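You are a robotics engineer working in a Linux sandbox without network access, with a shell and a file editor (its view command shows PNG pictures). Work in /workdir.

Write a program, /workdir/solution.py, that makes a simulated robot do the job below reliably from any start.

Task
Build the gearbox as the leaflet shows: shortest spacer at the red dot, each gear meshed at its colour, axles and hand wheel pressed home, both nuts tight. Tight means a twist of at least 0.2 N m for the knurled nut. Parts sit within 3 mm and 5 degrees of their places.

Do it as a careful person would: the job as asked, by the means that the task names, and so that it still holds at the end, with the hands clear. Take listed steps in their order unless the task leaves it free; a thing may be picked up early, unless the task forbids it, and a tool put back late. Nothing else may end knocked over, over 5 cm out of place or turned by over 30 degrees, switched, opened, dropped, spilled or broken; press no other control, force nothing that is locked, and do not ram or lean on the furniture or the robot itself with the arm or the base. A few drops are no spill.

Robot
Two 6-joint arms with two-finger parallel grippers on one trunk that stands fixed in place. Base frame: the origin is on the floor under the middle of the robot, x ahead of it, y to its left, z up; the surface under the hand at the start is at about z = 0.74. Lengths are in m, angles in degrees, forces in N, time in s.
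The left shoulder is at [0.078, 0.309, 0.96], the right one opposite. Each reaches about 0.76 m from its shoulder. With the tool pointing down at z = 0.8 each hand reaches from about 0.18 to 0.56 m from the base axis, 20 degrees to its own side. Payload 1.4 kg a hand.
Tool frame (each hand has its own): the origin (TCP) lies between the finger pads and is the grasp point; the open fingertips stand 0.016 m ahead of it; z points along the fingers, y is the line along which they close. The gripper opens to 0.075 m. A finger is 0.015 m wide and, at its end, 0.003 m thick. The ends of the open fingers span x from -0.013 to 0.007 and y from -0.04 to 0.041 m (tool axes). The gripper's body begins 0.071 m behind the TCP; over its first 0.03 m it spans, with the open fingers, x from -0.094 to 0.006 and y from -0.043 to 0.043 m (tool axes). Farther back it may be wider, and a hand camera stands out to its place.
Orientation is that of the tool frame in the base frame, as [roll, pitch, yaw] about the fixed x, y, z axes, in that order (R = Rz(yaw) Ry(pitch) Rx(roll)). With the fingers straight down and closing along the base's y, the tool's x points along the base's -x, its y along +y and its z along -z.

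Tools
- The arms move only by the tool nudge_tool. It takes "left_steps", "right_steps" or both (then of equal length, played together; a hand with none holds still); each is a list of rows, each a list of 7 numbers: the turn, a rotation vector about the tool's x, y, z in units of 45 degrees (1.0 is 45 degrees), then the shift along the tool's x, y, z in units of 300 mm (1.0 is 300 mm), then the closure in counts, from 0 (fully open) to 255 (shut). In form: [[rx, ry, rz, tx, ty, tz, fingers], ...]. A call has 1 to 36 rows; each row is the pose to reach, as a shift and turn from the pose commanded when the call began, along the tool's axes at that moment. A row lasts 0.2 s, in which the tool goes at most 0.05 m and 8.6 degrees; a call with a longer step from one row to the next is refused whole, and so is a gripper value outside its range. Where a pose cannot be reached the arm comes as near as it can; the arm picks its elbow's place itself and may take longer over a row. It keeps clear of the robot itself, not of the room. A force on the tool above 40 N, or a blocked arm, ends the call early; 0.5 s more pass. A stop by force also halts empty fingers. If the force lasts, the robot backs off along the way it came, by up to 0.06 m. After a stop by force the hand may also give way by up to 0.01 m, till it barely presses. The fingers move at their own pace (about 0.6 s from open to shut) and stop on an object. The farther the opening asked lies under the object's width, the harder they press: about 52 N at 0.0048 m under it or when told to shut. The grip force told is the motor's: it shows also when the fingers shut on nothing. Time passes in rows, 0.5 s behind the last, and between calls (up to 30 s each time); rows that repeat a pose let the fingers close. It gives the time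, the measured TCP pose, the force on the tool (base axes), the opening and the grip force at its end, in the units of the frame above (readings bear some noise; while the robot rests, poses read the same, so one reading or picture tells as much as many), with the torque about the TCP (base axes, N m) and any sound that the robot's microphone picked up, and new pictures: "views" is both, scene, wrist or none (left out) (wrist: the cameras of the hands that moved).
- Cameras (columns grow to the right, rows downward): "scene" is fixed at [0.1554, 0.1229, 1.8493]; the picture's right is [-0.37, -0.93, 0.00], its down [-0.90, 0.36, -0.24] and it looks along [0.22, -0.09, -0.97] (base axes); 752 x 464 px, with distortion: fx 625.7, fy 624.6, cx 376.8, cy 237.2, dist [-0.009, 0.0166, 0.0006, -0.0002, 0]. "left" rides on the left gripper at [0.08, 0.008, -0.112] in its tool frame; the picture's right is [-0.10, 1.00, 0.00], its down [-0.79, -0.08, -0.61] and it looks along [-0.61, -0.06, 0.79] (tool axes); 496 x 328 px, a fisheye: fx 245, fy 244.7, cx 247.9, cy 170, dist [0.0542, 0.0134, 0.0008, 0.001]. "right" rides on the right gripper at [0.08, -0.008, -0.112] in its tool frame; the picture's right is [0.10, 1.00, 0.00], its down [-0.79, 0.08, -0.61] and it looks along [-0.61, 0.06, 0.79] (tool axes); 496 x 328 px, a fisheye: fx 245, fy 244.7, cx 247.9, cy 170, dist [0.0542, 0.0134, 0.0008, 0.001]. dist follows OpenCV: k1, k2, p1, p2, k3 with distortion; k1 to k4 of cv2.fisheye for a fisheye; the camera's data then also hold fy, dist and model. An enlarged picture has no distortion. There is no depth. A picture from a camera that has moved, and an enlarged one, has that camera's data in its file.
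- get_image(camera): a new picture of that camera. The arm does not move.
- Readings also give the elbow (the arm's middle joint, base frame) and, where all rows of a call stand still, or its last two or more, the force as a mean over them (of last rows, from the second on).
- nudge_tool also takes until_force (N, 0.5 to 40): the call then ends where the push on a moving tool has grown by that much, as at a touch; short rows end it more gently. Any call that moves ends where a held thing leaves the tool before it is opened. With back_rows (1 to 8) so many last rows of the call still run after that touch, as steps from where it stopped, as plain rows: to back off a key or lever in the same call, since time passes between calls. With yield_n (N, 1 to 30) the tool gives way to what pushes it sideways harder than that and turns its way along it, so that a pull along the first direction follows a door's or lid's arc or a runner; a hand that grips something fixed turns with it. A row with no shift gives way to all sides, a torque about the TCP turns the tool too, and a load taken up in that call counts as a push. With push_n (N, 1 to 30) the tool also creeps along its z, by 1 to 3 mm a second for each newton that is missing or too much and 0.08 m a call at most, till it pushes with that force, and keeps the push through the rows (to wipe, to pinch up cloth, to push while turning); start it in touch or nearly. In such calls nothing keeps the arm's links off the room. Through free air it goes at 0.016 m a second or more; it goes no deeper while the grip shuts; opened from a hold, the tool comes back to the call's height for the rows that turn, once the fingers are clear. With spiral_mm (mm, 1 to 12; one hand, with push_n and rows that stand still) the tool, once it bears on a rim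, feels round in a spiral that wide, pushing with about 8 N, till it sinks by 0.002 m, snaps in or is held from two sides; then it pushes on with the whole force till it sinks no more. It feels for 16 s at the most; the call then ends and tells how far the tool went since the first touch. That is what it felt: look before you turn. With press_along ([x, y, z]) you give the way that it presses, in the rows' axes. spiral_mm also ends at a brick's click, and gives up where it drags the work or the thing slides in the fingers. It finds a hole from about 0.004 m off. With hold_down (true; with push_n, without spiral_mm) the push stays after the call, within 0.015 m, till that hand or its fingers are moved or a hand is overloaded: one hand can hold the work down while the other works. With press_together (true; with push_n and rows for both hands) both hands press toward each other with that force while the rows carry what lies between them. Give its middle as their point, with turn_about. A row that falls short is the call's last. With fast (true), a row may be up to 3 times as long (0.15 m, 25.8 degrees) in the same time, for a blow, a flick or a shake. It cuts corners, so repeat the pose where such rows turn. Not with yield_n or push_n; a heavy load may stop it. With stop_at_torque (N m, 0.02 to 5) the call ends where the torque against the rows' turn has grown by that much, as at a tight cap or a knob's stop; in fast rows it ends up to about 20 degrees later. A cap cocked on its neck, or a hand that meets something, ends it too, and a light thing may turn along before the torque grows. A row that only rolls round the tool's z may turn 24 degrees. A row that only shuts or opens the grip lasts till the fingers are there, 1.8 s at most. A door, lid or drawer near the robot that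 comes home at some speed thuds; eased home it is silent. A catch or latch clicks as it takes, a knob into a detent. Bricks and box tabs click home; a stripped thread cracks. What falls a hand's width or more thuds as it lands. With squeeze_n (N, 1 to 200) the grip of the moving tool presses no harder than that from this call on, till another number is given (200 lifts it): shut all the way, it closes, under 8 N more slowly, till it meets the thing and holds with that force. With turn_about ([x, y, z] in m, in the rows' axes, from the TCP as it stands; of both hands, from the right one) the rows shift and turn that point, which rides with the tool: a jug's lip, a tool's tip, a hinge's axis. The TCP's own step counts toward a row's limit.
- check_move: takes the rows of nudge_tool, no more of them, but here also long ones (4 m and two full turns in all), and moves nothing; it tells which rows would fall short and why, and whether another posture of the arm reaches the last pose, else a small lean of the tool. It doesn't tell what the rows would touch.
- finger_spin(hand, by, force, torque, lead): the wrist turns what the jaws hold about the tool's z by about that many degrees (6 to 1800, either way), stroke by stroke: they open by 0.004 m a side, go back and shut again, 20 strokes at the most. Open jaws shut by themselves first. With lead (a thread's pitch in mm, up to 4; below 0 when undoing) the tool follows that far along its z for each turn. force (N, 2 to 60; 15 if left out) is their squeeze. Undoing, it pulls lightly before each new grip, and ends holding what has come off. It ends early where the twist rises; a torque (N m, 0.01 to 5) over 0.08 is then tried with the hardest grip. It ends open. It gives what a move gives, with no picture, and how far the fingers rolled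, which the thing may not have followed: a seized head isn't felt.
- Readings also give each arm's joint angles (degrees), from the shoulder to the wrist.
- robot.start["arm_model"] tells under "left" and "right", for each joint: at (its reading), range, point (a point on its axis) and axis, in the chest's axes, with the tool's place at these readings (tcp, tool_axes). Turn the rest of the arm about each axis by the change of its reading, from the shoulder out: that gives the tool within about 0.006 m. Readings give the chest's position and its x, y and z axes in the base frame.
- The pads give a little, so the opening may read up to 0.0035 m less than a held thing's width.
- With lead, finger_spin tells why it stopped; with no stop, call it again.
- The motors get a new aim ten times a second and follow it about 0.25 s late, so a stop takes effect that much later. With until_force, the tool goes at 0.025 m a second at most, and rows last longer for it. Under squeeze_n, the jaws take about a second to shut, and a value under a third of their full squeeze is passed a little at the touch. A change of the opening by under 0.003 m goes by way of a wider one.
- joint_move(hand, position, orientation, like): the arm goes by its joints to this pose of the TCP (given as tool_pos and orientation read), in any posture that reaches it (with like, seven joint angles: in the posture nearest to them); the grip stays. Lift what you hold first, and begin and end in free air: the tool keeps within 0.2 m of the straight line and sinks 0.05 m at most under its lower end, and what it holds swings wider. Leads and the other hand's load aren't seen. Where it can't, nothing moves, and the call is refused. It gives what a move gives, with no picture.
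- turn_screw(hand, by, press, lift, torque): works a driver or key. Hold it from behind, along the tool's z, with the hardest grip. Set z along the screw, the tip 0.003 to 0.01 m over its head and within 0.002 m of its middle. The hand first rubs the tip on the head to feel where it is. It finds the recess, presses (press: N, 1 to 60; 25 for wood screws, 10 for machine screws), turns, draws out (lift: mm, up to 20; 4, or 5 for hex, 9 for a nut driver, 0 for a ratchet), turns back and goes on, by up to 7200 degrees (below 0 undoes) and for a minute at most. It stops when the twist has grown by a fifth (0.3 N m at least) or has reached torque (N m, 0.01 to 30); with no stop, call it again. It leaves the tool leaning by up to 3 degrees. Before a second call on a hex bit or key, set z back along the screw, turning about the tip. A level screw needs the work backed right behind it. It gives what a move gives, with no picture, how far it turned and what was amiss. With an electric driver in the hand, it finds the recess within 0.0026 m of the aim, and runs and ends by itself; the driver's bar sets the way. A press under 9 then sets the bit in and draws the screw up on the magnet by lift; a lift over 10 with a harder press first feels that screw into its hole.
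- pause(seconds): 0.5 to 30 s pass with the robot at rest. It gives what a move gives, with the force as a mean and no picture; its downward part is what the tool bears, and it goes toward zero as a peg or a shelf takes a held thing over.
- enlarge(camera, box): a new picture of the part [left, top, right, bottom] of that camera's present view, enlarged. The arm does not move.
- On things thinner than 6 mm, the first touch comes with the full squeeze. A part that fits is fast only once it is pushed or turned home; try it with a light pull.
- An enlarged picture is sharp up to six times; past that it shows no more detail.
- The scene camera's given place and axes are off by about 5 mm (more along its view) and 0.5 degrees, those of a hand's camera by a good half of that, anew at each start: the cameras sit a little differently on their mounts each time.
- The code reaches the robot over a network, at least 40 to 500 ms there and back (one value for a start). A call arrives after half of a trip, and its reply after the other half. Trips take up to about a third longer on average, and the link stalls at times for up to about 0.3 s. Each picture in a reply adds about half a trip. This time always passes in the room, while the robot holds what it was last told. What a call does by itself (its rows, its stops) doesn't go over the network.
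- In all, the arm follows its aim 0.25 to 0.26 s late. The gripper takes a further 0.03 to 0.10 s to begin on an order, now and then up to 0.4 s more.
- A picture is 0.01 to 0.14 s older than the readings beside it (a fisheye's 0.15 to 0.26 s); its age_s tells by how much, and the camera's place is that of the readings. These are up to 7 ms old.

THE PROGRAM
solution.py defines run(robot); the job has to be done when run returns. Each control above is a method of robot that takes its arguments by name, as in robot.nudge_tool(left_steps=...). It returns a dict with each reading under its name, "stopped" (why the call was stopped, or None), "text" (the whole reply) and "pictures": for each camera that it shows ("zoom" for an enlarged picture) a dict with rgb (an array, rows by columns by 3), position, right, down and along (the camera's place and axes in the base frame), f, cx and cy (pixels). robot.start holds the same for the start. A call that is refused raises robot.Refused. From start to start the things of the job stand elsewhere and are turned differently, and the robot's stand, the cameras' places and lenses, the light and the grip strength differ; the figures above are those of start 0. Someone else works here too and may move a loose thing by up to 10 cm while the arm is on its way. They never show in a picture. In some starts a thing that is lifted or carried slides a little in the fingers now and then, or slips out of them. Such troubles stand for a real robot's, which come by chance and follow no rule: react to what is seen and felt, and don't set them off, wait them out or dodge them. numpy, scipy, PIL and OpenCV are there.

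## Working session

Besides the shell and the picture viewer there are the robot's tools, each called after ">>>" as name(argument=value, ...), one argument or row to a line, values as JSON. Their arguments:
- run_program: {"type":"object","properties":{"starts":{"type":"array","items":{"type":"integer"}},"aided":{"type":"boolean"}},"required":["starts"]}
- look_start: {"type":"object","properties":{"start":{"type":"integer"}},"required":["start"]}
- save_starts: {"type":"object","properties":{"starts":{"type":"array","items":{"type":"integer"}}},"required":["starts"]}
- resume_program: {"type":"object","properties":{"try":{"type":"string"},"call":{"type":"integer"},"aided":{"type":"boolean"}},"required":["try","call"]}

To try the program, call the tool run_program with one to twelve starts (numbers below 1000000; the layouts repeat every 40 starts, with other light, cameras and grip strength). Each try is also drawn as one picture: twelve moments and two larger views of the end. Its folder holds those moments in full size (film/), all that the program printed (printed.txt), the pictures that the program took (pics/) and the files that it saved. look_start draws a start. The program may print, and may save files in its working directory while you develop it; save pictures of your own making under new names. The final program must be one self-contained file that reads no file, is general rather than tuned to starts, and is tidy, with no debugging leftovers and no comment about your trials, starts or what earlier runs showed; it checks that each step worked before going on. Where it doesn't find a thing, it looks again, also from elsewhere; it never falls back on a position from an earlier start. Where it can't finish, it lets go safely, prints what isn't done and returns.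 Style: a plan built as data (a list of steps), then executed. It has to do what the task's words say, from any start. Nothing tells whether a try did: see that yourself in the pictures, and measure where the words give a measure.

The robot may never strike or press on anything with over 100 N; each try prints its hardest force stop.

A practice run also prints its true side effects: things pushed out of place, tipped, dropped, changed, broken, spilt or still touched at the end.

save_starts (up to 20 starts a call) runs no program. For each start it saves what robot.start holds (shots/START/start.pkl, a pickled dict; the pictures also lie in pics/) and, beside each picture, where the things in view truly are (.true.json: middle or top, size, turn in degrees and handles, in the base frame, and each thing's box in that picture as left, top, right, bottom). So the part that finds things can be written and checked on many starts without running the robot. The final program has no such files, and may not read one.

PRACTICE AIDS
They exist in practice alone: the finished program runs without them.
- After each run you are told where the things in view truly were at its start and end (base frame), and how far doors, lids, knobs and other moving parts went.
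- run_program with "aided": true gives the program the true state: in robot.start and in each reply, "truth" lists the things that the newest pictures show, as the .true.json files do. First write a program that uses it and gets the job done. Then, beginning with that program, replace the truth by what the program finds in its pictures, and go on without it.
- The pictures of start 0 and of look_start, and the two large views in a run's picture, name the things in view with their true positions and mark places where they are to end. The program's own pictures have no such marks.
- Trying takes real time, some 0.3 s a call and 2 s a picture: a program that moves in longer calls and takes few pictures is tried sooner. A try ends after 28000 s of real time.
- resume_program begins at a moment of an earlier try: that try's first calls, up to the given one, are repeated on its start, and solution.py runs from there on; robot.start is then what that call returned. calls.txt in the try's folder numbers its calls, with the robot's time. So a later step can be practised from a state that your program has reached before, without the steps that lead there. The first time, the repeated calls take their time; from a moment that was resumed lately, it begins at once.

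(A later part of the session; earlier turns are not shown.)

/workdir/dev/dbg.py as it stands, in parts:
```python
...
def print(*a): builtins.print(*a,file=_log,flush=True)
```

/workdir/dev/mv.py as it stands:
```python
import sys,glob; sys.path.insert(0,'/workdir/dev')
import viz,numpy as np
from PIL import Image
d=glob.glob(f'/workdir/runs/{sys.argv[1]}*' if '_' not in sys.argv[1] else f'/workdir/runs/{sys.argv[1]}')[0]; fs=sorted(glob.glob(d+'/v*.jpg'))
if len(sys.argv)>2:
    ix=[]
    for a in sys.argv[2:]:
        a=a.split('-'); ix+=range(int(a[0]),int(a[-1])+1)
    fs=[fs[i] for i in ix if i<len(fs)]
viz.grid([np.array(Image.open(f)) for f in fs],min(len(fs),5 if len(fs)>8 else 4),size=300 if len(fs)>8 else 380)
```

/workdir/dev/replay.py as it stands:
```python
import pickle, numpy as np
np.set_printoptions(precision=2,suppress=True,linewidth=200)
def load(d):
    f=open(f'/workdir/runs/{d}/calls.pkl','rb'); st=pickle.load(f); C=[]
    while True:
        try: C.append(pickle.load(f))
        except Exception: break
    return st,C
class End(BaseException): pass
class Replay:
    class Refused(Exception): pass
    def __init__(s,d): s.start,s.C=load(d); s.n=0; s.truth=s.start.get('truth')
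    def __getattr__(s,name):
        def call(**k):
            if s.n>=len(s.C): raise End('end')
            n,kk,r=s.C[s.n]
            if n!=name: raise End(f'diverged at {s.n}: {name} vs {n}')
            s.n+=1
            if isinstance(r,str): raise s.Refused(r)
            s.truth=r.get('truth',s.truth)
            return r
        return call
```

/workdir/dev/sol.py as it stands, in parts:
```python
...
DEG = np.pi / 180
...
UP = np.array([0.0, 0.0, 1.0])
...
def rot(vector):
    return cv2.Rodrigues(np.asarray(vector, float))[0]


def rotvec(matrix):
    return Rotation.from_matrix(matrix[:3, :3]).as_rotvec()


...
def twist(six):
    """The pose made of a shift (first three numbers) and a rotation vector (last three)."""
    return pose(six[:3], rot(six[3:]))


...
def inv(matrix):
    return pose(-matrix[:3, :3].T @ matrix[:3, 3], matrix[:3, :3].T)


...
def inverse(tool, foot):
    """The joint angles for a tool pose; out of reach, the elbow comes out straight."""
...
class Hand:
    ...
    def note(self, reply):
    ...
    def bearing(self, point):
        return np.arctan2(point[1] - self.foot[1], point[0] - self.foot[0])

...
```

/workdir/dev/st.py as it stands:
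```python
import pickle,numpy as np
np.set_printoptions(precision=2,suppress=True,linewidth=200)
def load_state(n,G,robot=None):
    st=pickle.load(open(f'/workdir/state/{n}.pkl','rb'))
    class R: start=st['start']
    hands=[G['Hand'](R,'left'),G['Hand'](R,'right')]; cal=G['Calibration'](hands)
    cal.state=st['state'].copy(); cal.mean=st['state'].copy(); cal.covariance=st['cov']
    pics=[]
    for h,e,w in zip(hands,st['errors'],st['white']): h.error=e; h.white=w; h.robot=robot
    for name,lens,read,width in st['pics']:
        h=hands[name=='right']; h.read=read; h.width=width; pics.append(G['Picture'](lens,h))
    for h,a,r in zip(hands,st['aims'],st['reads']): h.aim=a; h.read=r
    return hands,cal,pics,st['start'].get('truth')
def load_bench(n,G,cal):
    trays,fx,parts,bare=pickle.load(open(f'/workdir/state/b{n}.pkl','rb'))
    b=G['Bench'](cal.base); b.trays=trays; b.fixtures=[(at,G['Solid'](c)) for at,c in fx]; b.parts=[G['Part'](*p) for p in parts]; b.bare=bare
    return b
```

```bash
cd /workdir; cat > dev/trk.py <<'E'
import sys,pickle; sys.path.insert(0,'/workdir/dev')
from sol import *
from st import load_state
from replay import load
hands,cal,pics,truth=load_state(0,globals()); h=hands[0]
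st,C=load(sys.argv[1]); aim=h.aim; prev=None
for i,(n,k,r) in enumerate(C):
    if n=='nudge_tool' and 'left_steps' in k:
        a0=aim; row=np.array(k['left_steps'][-1]); aim=aim@twist(np.r_[row[3:6]*300,row[:3]*45*DEG])
        h.note(r); a=h.read; R=rot(-h.bearing(aim[:3,3])*UP)
        if int(sys.argv[2])<=i+1<=int(sys.argv[3]): print(i+1,len(k['left_steps']),(R@(aim[:3,3]-a0[:3,3])).round(1),'err',(R@(a[:3,3]-aim[:3,3])).round(1),R@rotvec(a@inv(aim))/DEG,((inverse(a,h.foot)-inverse(aim,h.foot))/DEG)[:4],r['left_ft_force'])
E
python3 dev/trk.py 015_start0 53 125 | tr -s ' '; python3 dev/mv.py 015 0-2 4 30-32 34 38-42 44 46
```

```text
53 12 [ 30.6 220.4 -2.8] err [0.6 1.5 1.3] [0.23 0.21 0.28] [ 0.11 0.21 -0.66 0.65] [2.7, 0.4, -0.1]
55 12 [ 3.8 -0.5 -47.9] err [-1. -0.1 0.5] [ 0.24 0.02 -0.02] [-0.12 -0.23 0.24 0.01] [-1.9, 0.0, 1.0]
57 1 [0. 0. 0.] err [-0.3 0.3 0.3] [ 0.24 0.02 -0.02] [-0.06 -0.08 0.04 0.06] [-2.1, 0.9, -0.3]
58 5 [ 0.2 0. 28. ] err [-0.6 -0. -2.7] [ 0.23 0.21 -0.02] [-0.1 0.28 0.18 -0.25] [1.1, 0.3, -2.4]
59 12 [ 53.2 -221.9 1.6] err [-3.3 -0.6 1.7] [0.16 0.4 0.38] [-0.15 -0.51 0.34 0.51] [-1.0, 1.0, 0.7]
62 3 [-0.1 -0.3 -6.5] err [-1.9 0.2 1.7] [ 0.07 0.1 -0.01] [ 0.01 -0.45 0.27 0.28] [-2.0, 0.8, 0.3]
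65 2 [ 3.5 0.6 -1.9] err [-3. 0.1 0.3] [ 0.02 0.34 -0.01] [ 0.01 -0.36 0.45 0.24] [-3.3, 1.7, -0.5]
67 2 [1.3 0.4 1.5] err [-0.1 -0.1 1.1] [ 0.09 0.08 -0.11] [-0.05 -0.06 -0.2 0.35] [-1.9, 1.8, -0.4]
69 2 [-3.1 0.4 -0.9] err [-2. 0.1 -1.4] [ 0.07 0.47 -0.04] [-0.01 0.11 0.12 0.24] [2.5, -2.4, -1.2]
71 2 [ 2.1 -0.1 3.1] err [-1.3 -0.3 -1.1] [ 0.11 0.39 -0.05] [-0.08 0.15 -0.01 0.24] [1.6, -1.4, -1.5]
73 2 [-0.7 -0.1 -0. ] err [-0.5 -0.1 -1.2] [ 0.11 0.33 -0.03] [-0.06 0.26 -0.15 0.22] [1.3, -0.8, -1.2]
75 2 [-0.8 -0.2 -0.3] err [-2.2 0.3 -0.5] [ 0.16 0.42 -0.01] [-0.02 -0.05 0.15 0.33] [2.4, -2.0, -0.5]
76 9 [-2.5 -0.1 -8.1] err [0.5 0.9 2.1] [-0.02 -0.41 0.1 ] [ 0.13 -0.41 0.18 -0.17] [0.4, 0.1, 1.1]
77 5 [ 0.3 -0.1 -5.9] err [-0.6 0.4 1.2] [-0.15 -0.1 -0. ] [ 0.13 -0.3 0.2 0.01] [1.1, -1.0, 2.5]
78 6 [-0. -0.1 -6. ] err [-0.8 -0.3 3.7] [-0.15 -0.09 -0. ] [ 0.03 -0.6 0.05 0.46] [-0.2, 0.6, 7.8]
79 7 [-0. -0.1 -8. ] err [-0.8 0.2 5.8] [-0.11 0.1 0.1 ] [ 0.07 -0.69 -0.38 1.16] [-1.7, 1.8, 11.7]
80 6 [-0. -0.1 -6. ] err [-0.7 -0.1 10.4] [-0.13 0.01 -0. ] [ 0.05 -1.25 -0.65 1.91] [-3.0, 2.7, 24.1]
81 1 [ 0. 0.1 10.4] err [-0.1 -0.8 2.3] [-0.2 -0.29 -0.1 ] [-0.03 -0.46 0.21 -0.02] [-1.3, -0.5, 4.8]
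82 1 [0. 0. 0.] err [-0.3 -0.8 2. ] [-0.18 -0.19 -0. ] [-0.03 -0.42 0.2 0.02] [-0.4, 0.2, 1.8]
83 6 [ 0.2 0.5 43.7] err [-0.6 -0.1 0. ] [-0.2 -0.3 -0. ] [ 0.08 -0.35 0.58 -0.52] [2.5, -1.9, -0.9]
85 14 [ 99.5 258.4 3.4] err [-1.2 1.5 0.8] [-0.14 -0.1 -0.32] [ 0.27 -0.38 0.41 -0.11] [-1.0, -0.4, 0.0]
87 12 [ 0.6 0.8 -50.5] err [-1.8 -0.1 2. ] [-0.32 0.02 -0.08] [ 0.12 -0.52 0.36 0.19] [0.4, 0.6, 1.8]
89 1 [0. 0. 0.] err [-1.6 -0.4 1.5] [-0.13 0.01 -0.22] [ 0.01 -0.44 0.36 0.1 ] [-0.2, 0.0, 3.2]
90 5 [ 0.2 -0. 28. ] err [ 0.3 -0.3 -1.8] [-0.13 0.01 -0.12] [ 0.01 0.22 0.08 -0.29] [-0.2, 0.4, -2.7]
91 18 [ 64.8 -281.6 4.2] err [-1.3 0.1 1.7] [-0.24 0.01 -0.31] [ 0.14 -0.42 0.17 0.25] [0.3, 0.2, 1.1]
94 4 [-6.8 -0.6 -8. ] err [-1.5 0.6 0. ] [-0.29 0.6 0.12] [ 0.23 0.16 -0.31 0.75] [1.5, -1.2, 0.0]
97 2 [ 4.1 -0.2 0.5] err [-2.2 -0.1 0.6] [-0.2 0.31 0.15] [ 0.08 -0.25 0.18 0.39] [-1.0, -0.4, 0.8]
99 2 [ 0.3 -0.2 -0.9] err [-2.1 0.1 1. ] [-0.18 0.1 0.09] [ 0.1 -0.44 0.38 0.16] [-0.8, 1.1, 0.8]
101 9 [-3. -0. -8.3] err [-0.1 0.4 1.8] [-0.11 -0.33 0.15] [ 0.12 -0.46 0.24 -0.11] [0.3, -0.6, 0.6]
102 5 [-1.1 -0.4 -4.2] err [0.3 0.2 0.9] [-0.19 0.2 -0.09] [ 0.12 0.1 -0.41 0.51] [1.7, -0.6, 2.0]
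103 6 [-0. -0.1 -6. ] err [-0.2 -0.1 4.1] [ 0.03 0.03 -0.14] [-0.02 -0.51 -0.35 0.88] [-0.9, 1.4, 9.4]
104 7 [-0. -0.1 -8. ] err [-0.3 0.3 6. ] [ 0.14 -0.05 -0.11] [-0.01 -0.84 -0.37 1.15] [-2.8, 0.8, 15.0]
105 6 [-0. -0.1 -6. ] err [ 1.4 1.2 10.4] [ 0.21 -0.54 -0.01] [ 0.09 -1.45 -0.58 1.48] [-2.8, 2.6, 24.8]
106 1 [ 0. 0.1 10.7] err [2.2 0.6 2. ] [ 0.16 -0.86 -0.04] [ 0.03 -0.46 0.27 -0.66] [-1.3, 0.5, 0.7]
107 1 [0. 0. 0.] err [0.8 0.4 1.9] [ 0.09 -0.36 -0.14] [ 0.03 -0.34 0.04 -0.06] [-0.7, 1.2, 0.5]
108 6 [ 0.2 0.5 43.4] err [ 0.4 0.2 -3.3] [ 0.11 0.14 -0.11] [-0.02 0.5 0.11 -0.47] [0.3, 0.0, -1.7]
110 17 [ 19.5 217.1 -70.6] err [-1.7 -2.1 2.8] [-0.01 0.27 -0.2 ] [-0.38 -0.57 -0.07 0.92] [-0.9, 0.6, 1.7]
112 8 [ 1.1 -1.6 -30.5] err [-2.1 -0.3 1.7] [-0.03 0.38 -0.2 ] [-0.03 -0.43 0.05 0.76] [-1.1, 1.2, 0.9]
114 1 [0. 0. 0.] err [-1.6 -0.4 1.1] [-0.11 0.08 -0.23] [-0. -0.41 0.28 0.21] [-2.8, 0.4, 3.5]
115 5 [ 0.3 0. 28.1] err [-0.5 0.6 -1. ] [-0.11 0.07 -0.13] [ 0.18 0.12 0.11 -0.17] [1.0, 0.0, -1.5]
116 17 [ 204. -152.6 74.7] err [-0.3 -0. 2.6] [-0.05 0.05 -0.3 ] [ 0.02 -0.16 -0.32 0.48] [-0.7, 0.1, 0.1]
119 3 [-3.4 -2.6 -6.1] err [-0.6 0. -1.5] [-0.13 0.46 -0.31] [ 0.06 0.38 -0.36 0.39] [3.8, -2.0, -0.7]
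122 2 [ 1.5 -1.4 3.6] err [-0.4 0.1 -1. ] [-0.09 0.18 -0.27] [ 0.05 0.11 0.02 -0. ] [2.9, -0.9, 0.6]
124 9 [-2. 0. -8.8] err [-0.3 0.3 2.1] [-0.14 -0.12 -0.24] [ 0.08 -0.34 0.14 0.04] [1.1, -0.7, 1.1]
125 6 [ 0.3 -0. -6.1] err [1.6 0.3 6. ] [ 0.06 -0.35 -0.04] [ 0.02 -0.31 -0.81 0.75] [-0.5, -0.5, 6.7]
```

View /tmp/a.png

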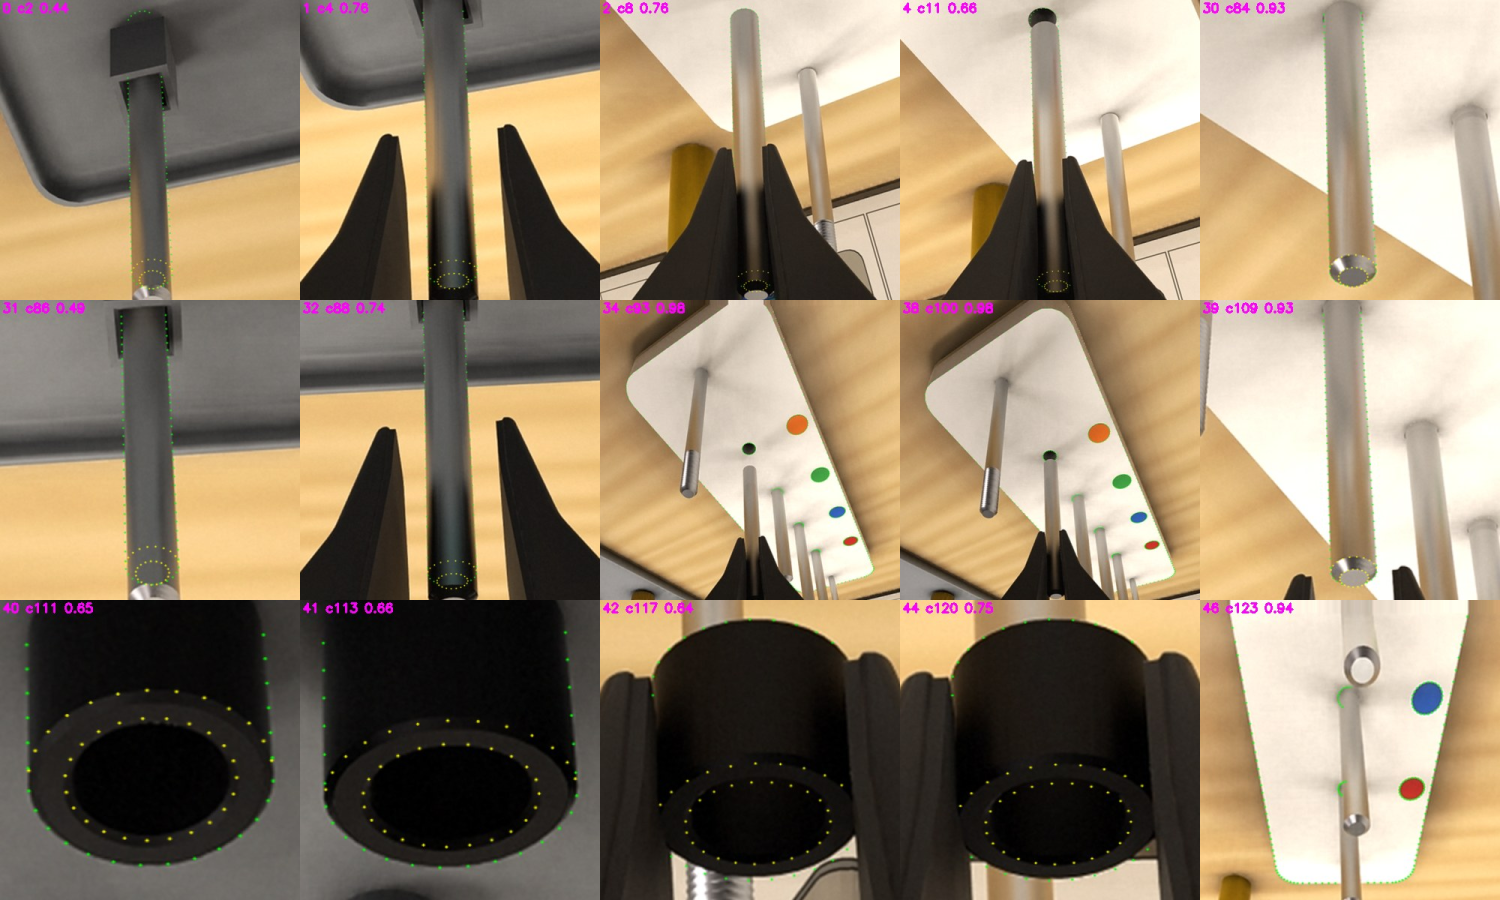

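```bash
cd /workdir; ls; wc -l src/*.py dev/*.py
```

```text
dev
mont.py
pics
runs
shots
solution.py
src
start0
state
   152 src/10_base.py
   227 src/20_arm.py
   246 src/30_vision.py
   163 src/40_shapes.py
    50 src/45_parts.py
    73 src/50_calib.py
   135 src/60_bench.py
   128 src/65_search.py
   129 src/70_room.py
    44 src/75_hands.py
     6 dev/build.py
    24 dev/dbg.py
    27 dev/em0.py
    30 dev/em1.py
    32 dev/em2.py
    51 dev/fing0.py
    44 dev/lib0.py
    11 dev/mkstate.py
    10 dev/mv.py
    68 dev/pnp0.py
    13 dev/rec.py
    22 dev/replay.py
  1345 dev/sol.py
    17 dev/st.py
    21 dev/t_stock.py
    11 dev/trk.py
    22 dev/viz.py
    49 dev/x_all.py
    24 dev/x_axle.py
    21 dev/x_close.py
    15 dev/x_joint.py
    19 dev/x_survey.py
    11 dev/x_touch.py
  3240 total
```

```bash
cd /workdir; cat src/10_base.py src/20_arm.py
```

```text
"""Builds the gearbox with two arms, guided by the hand cameras.

The arms are first calibrated against the base plate, then the bench is surveyed, and the steps
of PLAN are carried out one by one, each checked in pictures before the next begins.
Lengths are in mm, angles in radians, and poses are 4 x 4 matrices in the robot's base frame.
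"""
import itertools
from collections import namedtuple

import cv2
import numpy as np
from scipy.optimize import linear_sum_assignment
from scipy.spatial import ConvexHull
from scipy.spatial.transform import Rotation

DEG = np.pi / 180
TABLE = 740.0                   # heights of the bench top and of a tray's floor
TRAY = 744.0
PLATE = 22.0                    # thickness of the base plate
AXLE_X = (-60.45, -20.15, 20.15, 60.45)     # along the plate, from the red dot to the orange one
STUD_X = (-108.0, 108.0)
STUD_TOP = 82.0                 # heights over the plate
AXLE_TOP = 72.0
HUB_TOP = 82.0
UP = np.array([0.0, 0.0, 1.0])


class Trouble(Exception):
    """A step did not work out as it should."""


# ---------------------------------------------------------------- geometry

def rot(vector):
    return cv2.Rodrigues(np.asarray(vector, float))[0]


def rotvec(matrix):
    return Rotation.from_matrix(matrix[:3, :3]).as_rotvec()


def pose(place=(0, 0, 0), turn=None):
    result = np.eye(4)
    result[:3, 3] = place
    if turn is not None:
        result[:3, :3] = turn
    return result


def upright(x, y, z, yaw=0.0):
    return pose((x, y, z), rot(yaw * UP))


def twist(six):
    """The pose made of a shift (first three numbers) and a rotation vector (last three)."""
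    return pose(six[:3], rot(six[3:]))


def untwist(matrix):
    return np.r_[matrix[:3, 3], rotvec(matrix)]


def inv(matrix):
    return pose(-matrix[:3, :3].T @ matrix[:3, 3], matrix[:3, :3].T)


def carry(matrix, points):
    return np.asarray(points, float) @ matrix[:3, :3].T + matrix[:3, 3]


def raised(matrix, height):
    return pose(height * UP) @ matrix


def turned(matrix, vector, about):
    """The pose turned by a rotation vector about a point, both given in the base frame."""
    return pose(about, rot(vector)) @ pose(-np.asarray(about)) @ matrix


def yaw_of(matrix):
    return np.arctan2(matrix[1, 0], matrix[0, 0])


def tilt_of(matrix):
    return np.arccos(np.clip(matrix[2, 2], -1, 1))


def wrap(angle, period=2 * np.pi):
    return (angle + period / 2) % period - period / 2


def norm(vectors):
    return np.linalg.norm(vectors, axis=-1)


def unit(vectors):
    return vectors / (norm(vectors)[..., None] + 1e-12)


def radial(angles):
    angles = np.asarray(angles, float)
    return np.stack([np.cos(angles), np.sin(angles), np.zeros_like(angles)], -1)


def span(reach, step):
    count = int(round(reach / step))
    return step * np.arange(-count, count + 1)


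def grid(*axes):
    return np.stack(np.meshgrid(*axes, indexing="ij"), -1).reshape(-1, len(axes)).astype(float)


class Solid:
    """A convex body, for telling what hides or touches what."""

    def __init__(self, corners):
        self.corners = np.asarray(corners, float)
        planes = np.unique(ConvexHull(self.corners).equations.round(6), axis=0)
        self.normals, self.offsets = planes[:, :3], planes[:, 3]

    def skin(self, step):
        """Points all over its surface."""
        points = []
        for face in self.corners[ConvexHull(self.corners).simplices]:
            shares = np.linspace(0, 1, 2 + int(2 * norm(np.ptp(face, axis=0)) / step))
            shares = grid(shares, shares)
            points.append(face[0] + shares[shares.sum(1) < 1.001] @ (face[1:] - face[0]))
        points = np.vstack(points)
        _, some = np.unique(np.round(points / step), axis=0, return_index=True)
        return np.vstack([self.corners, points[some]])

    def blocks(self, eye, points, beyond=-0.8):
        """Whether the line of sight to each point, lengthened by `beyond`, meets the body."""
        rays = points - eye
        length = norm(rays)
        rate = (rays / length[:, None]) @ self.normals.T
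        cross = -(self.normals @ eye + self.offsets) / np.where(rate == 0, 1e-12, rate)
        enter = np.where(rate < 0, cross, 0).max(1)
        leave = np.where(rate < 0, np.inf, cross).min(1)
        return enter < np.minimum(leave, length + beyond)


def block(xs, ys, zs):
    return Solid(grid(xs, ys, zs))


def drum(radius, low, high, x=0.0):
    ring = radius * radial(np.arange(16) * np.pi / 8)
    return Solid(np.vstack([ring + (x, 0, low), ring + (x, 0, high)]))


# ---------------------------------------------------------------- the arms

# The arm with its upper arm upright and its forearm level, from the foot of the first joint.
JOINT_POINTS = np.array([[0, 0, 0], [20, 0, 40.9], [20, 0, 304.9], [265, 0, 364.9],
                         [265, 0, 290.9], [265, 0, 290.9]])
JOINT_AXES = np.array([[0, 0, 1], [0, 1, 0], [0, 1, 0], [0, 1, 0], [1, 0, 0], [0, 0, 1]], float)
JOINT_RANGE = DEG * np.array([[-120, 120], [-60, 118], [-70, 85], [-178, -2], [-88, 88],
                              [-118, 118]])
TOOL_DOWN = np.diag([-1.0, 1.0, -1.0])
TOOL_AT_ZERO = pose((221, 0, 124.6), TOOL_DOWN)
LINK_MASS = np.array([0.1, 1.2, 0.9, 0.45, 0.35, 0.7])
LINK_MIDDLE = np.array([[20, 0, 41], [20, 0, 173], [142, 0, 335], [285, 0, 328], [265, 0, 256],
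                        [265, 0, 225]])
FULL_OPEN = 75.0
FINGERTIP = 14.5                # how far the fingers stand ahead of the tool's origin

# What an arm's readings leave out, each with its usual value and its spread: joint offsets, sag
# for each N m, the camera's shift and turn on its mount, and the shift and turn of the whole arm.
ERROR_MEAN = np.r_[np.zeros(6), DEG * np.array([0.045, 0.06, 0.45, 1.1]), np.zeros(9),
                   DEG * np.array([0, -0.8, 0])]
ERROR_SPREAD = np.r_[DEG * np.array([0.7, 1, 1, 4, 4, 4]), DEG * np.array([0.02, 0.06, 0.2, 0.5]),
                     [3, 3, 3], [0.3 * DEG] * 3, [12, 12, 8], DEG * np.array([0.2, 0.5, 0.1])]
MOUNT_ERROR = slice(10, 16)


def link_poses(angles, foot):
    links, link = [], pose(foot)
    for angle, point, axis in zip(angles, JOINT_POINTS, JOINT_AXES):
        turn = rot(angle * axis)
        link = link @ pose(point - turn @ point, turn)
        links.append(link)
    return np.array(links)


def forward(angles, foot):
    return link_poses(angles, foot)[-1] @ TOOL_AT_ZERO


def inverse(tool, foot):
    """The joint angles for a tool pose; out of reach, the elbow comes out straight."""
    wrist = carry(tool, (-44, 0, -166.3)) - foot
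    swing = np.arctan2(wrist[1], wrist[0])
    local = rot(-swing * UP) @ tool[:3, :3] @ TOOL_DOWN
    pitch = np.arctan2(local[0, 2], local[2, 2])
    out = np.hypot(wrist[0], wrist[1]) + 74 * np.sin(pitch) - 20
    high = wrist[2] + 74 * np.cos(pitch) - 40.9
    upper, fore = 264.0, np.hypot(245, 60)
    bend = np.arccos(np.clip((out ** 2 + high ** 2 - upper ** 2 - fore ** 2) / (2 * upper * fore),
                             -1, 1))
    shoulder = np.arctan2(out, high) - np.arctan2(fore * np.sin(bend), upper + fore * np.cos(bend))
    elbow = bend - np.arctan2(245, 60)
    return np.array([swing, shoulder, elbow, pitch - shoulder - elbow,
                     -np.arcsin(np.clip(local[1, 2], -1, 1)), np.arctan2(local[1, 0], local[1, 1])])


def joint_room(angles):
    return np.minimum(angles - JOINT_RANGE[:, 0], JOINT_RANGE[:, 1] - angles).min()


def gravity_torques(links):
    turns, places = links[:, :3, :3], links[:, :3, 3]
    middles, points, axes = (np.einsum("nij,nj->ni", turns, v)
                             for v in (LINK_MIDDLE, JOINT_POINTS, JOINT_AXES))
    lever = np.cumsum((LINK_MASS[:, None] * (middles + places))[::-1], 0)[::-1] \
        - np.cumsum(LINK_MASS[::-1])[::-1, None] * (points + places)
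    return 9.81e-3 * (lever[:, 0] * axes[:, 1] - lever[:, 1] * axes[:, 0])


def true_tool(read, foot, error):
    """Where the tool really is when it is read at this pose."""
    angles = inverse(read, foot)
    links = link_poses(angles, foot)
    bent = angles + error[:6] + np.r_[0, error[6:10], 0] * gravity_torques(links)
    return pose(foot) @ twist(error[16:]) @ link_poses(bent, np.zeros(3))[-1] @ inv(links[-1]) @ read


def tool_turn(yaw, lean=0.0):
    """Fingers down, the camera facing toward `yaw`, the fingertips leant that way by `lean`."""
    return rot(yaw * UP) @ TOOL_DOWN @ rot((0, -lean, 0))


def finger(side, *levels):
    """A piece of a finger, from (z, back edge, inner face, outer face) at each level."""
    return Solid([(x, side * y, z) for z, back, inner, outer in levels
                  for x in (back, 5.7) for y in (inner, outer)])


FINGER_LEVELS = ((FINGERTIP, -5.3, 0, 2.8), (-14.5, -31.3, 0.3, 8), (-44, -60, 2, 21),
                 (-50, -94, 0, 25), (-68, -94, 0, 28))
FINGERS = {side: [finger(side, *FINGER_LEVELS[i:i + 2]) for i in range(4)] for side in (-1, 1)}
HAND_BODY = [block((-94, 7), (-52, 52), (-62, -86)), drum(31, -200, -86, x=-44),
             block((-90, -44), (-20, 20), (-115, -86))]
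CAMERA_STALK = block((-15, 94), (-21, 21), (-126, -98))
WRIST_MOTOR = block((235, 365), (-35, 35), (258, 400))


def hand_solids(tool, width):
    solids = [(tool, solid) for solid in HAND_BODY]
    for side, pieces in FINGERS.items():
        at = tool @ pose((0, side * width / 2, 0))
        solids += [(at, piece) for piece in pieces]
    return solids


class Hand:
    """One arm with its gripper and camera. Its poses are true ones unless named `read`."""

    def __init__(self, robot, name):
        self.robot, self.name = robot, name
        model, start = robot.start["arm_model"][name], robot.start
        self.side = np.sign(model["point"][0][1])
        chest = 1000 * np.round(start["chest position"], 3)
        self.foot = chest + 1000 * np.array(model["point"][0])
        self.lens = start["pictures"][name]
        self.error = ERROR_MEAN.copy()
        self.white = np.ones(3)         # the colour in which its camera shows white
        self.heard = []
        self.note(start)
        self.read = pose(chest + 1000 * np.array(model["tcp"]),
                         rot(rotvec(np.array(model["tool_axes"]).T)))
        self.read_mount = inv(self.read) @ camera_pose(self.lens)
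        self.aim = self.read            # the pose last commanded, as it would be read
        self.aim_known = True           # false after a call that stopped or gave way
        self.opening = FULL_OPEN        # the opening last commanded
        self.holds = None               # the part in the fingers, and its pose in the tool's frame
        self.grip = None

    def note(self, reply):
        self.reply = reply
        self.heard += [line for line in reply["text"].splitlines() if line.startswith("heard")]
        self.read = pose(1000 * np.array(reply[self.name + "_tool_pos"]), Rotation.from_euler(
            "xyz", reply[self.name + "_orientation"], degrees=True).as_matrix())
        self.width = 1000 * reply[self.name + "_grip_width"]
        self.force = np.array(reply.get(self.name + "_mean force", reply[self.name + "_ft_force"]))
        return reply

    @property
    def tool(self):
        return true_tool(self.read, self.foot, self.error)

    @property
    def mount(self):
        return self.read_mount @ twist(self.error[MOUNT_ERROR])

    def reading_for(self, tool):
        read = tool
        for _ in range(4):
            read = read @ inv(true_tool(read, self.foot, self.error)) @ tool
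        return read

    def angles_for(self, tool):
        """Close to the joint angles that would be read with the tool at this pose."""
        mounted = inv(pose(self.foot) @ twist(self.error[16:])) @ tool
        sag = np.r_[0, self.error[6:10], 0] * (0, 10, 5, 0.3, 0, 0)
        return inverse(mounted, np.zeros(3)) - self.error[:6] - sag

    def room(self, *tools):
        """How far the nearest joint stays from its end at these poses."""
        return min(joint_room(self.angles_for(tool)) for tool in tools)

    def bearing(self, point):
        return np.arctan2(point[1] - self.foot[1], point[0] - self.foot[0])

    def send(self, aims, opening=None, **options):
        """Plays commanded poses, one to a row. Gives why the arm was stopped, or None."""
        if opening is not None:
            self.opening = float(np.clip(opening, 0, FULL_OPEN))
        closure = 255 * (1 - self.opening / FULL_OPEN)
        for first in range(0, len(aims), 36):
            chunk = aims[first:first + 36]
            steps = [untwist(inv(self.aim) @ aim) for aim in chunk]
            rows = [np.r_[s[3:] / (45 * DEG), s[:3] / 300, closure].tolist() for s in steps]
            reply = self.note(self.robot.nudge_tool(**{self.name + "_steps": rows}, **options))
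            self.aim = chunk[-1]
            if reply["stopped"] or "push_n" in options:
                self.aim, self.aim_known = self.read, False
            if reply["stopped"]:
                return reply["stopped"]
        return None

    def move(self, *tools, step=25.0, opening=None, **options):
        """Goes in straight lines through these poses, by `step` mm to a row at the most."""
        aims, last = [], self.aim
        for tool in tools:
            way = untwist(inv(last) @ self.reading_for(tool))
            count = 1 + int(max(norm(way[:3]) / step, norm(way[3:]) / min(7 * DEG, step * DEG)))
            aims += [last @ twist(way * (i + 1) / count) for i in range(count)]
            last = aims[-1]
        return self.send(aims, opening, **options)

    def motion(self, point):
        """How a point that rides with the tool moves as each of the first three joints turns."""
        links = link_poses(inverse(self.aim, self.foot), self.foot)
        return np.array([np.cross(link[:3, :3] @ axis, point - carry(link, on_axis))
                         for link, axis, on_axis in zip(links[:3], JOINT_AXES, JOINT_POINTS)]).T

    def turn_joints(self, by, shares=(1,), **options):
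        """Turns the first joints alone. The wrist, which friction makes coarse, stays as it is."""
        angles, change = inverse(self.aim, self.foot), np.r_[by, 0, 0, 0]
        return self.send([forward(angles + share * change, self.foot) for share in shares], **options)

    def take_aim(self):
        """In free air, gives the arm a commanded pose that is known exactly."""
        if not self.aim_known:
            self.note(self.robot.joint_move(
                hand=self.name, position=(self.aim[:3, 3] / 1000).tolist(),
                orientation=Rotation.from_matrix(self.aim[:3, :3]).as_euler("xyz", True).tolist()))
            self.aim_known = True

    def fingers(self, opening, **options):
        self.send([self.aim], opening, **options)

    def look(self, points=None, margin=4.0):
        """A picture: the whole view, or enlarged round these points of the base frame."""
        if points is None:
            data = self.robot.get_image(camera=self.name)["pictures"][self.name]
        else:
            pixels = lens_pixels(self.lens, carry(inv(self.tool @ self.mount), points))
            size = np.array(self.lens["rgb"].shape[1::-1])
            half = np.minimum(np.maximum(np.ptp(pixels, axis=0) / 2 + margin, 42), size / 2)
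            middle = np.clip((pixels.min(0) + pixels.max(0)) / 2, half, size - half)
            box = [int(round(v)) for v in np.r_[middle - half, middle + half]]
            data = self.robot.enlarge(camera=self.name, box=box)["pictures"]["zoom"]
        self.read = camera_pose(data) @ inv(self.read_mount)
        return Picture(data, self)
```

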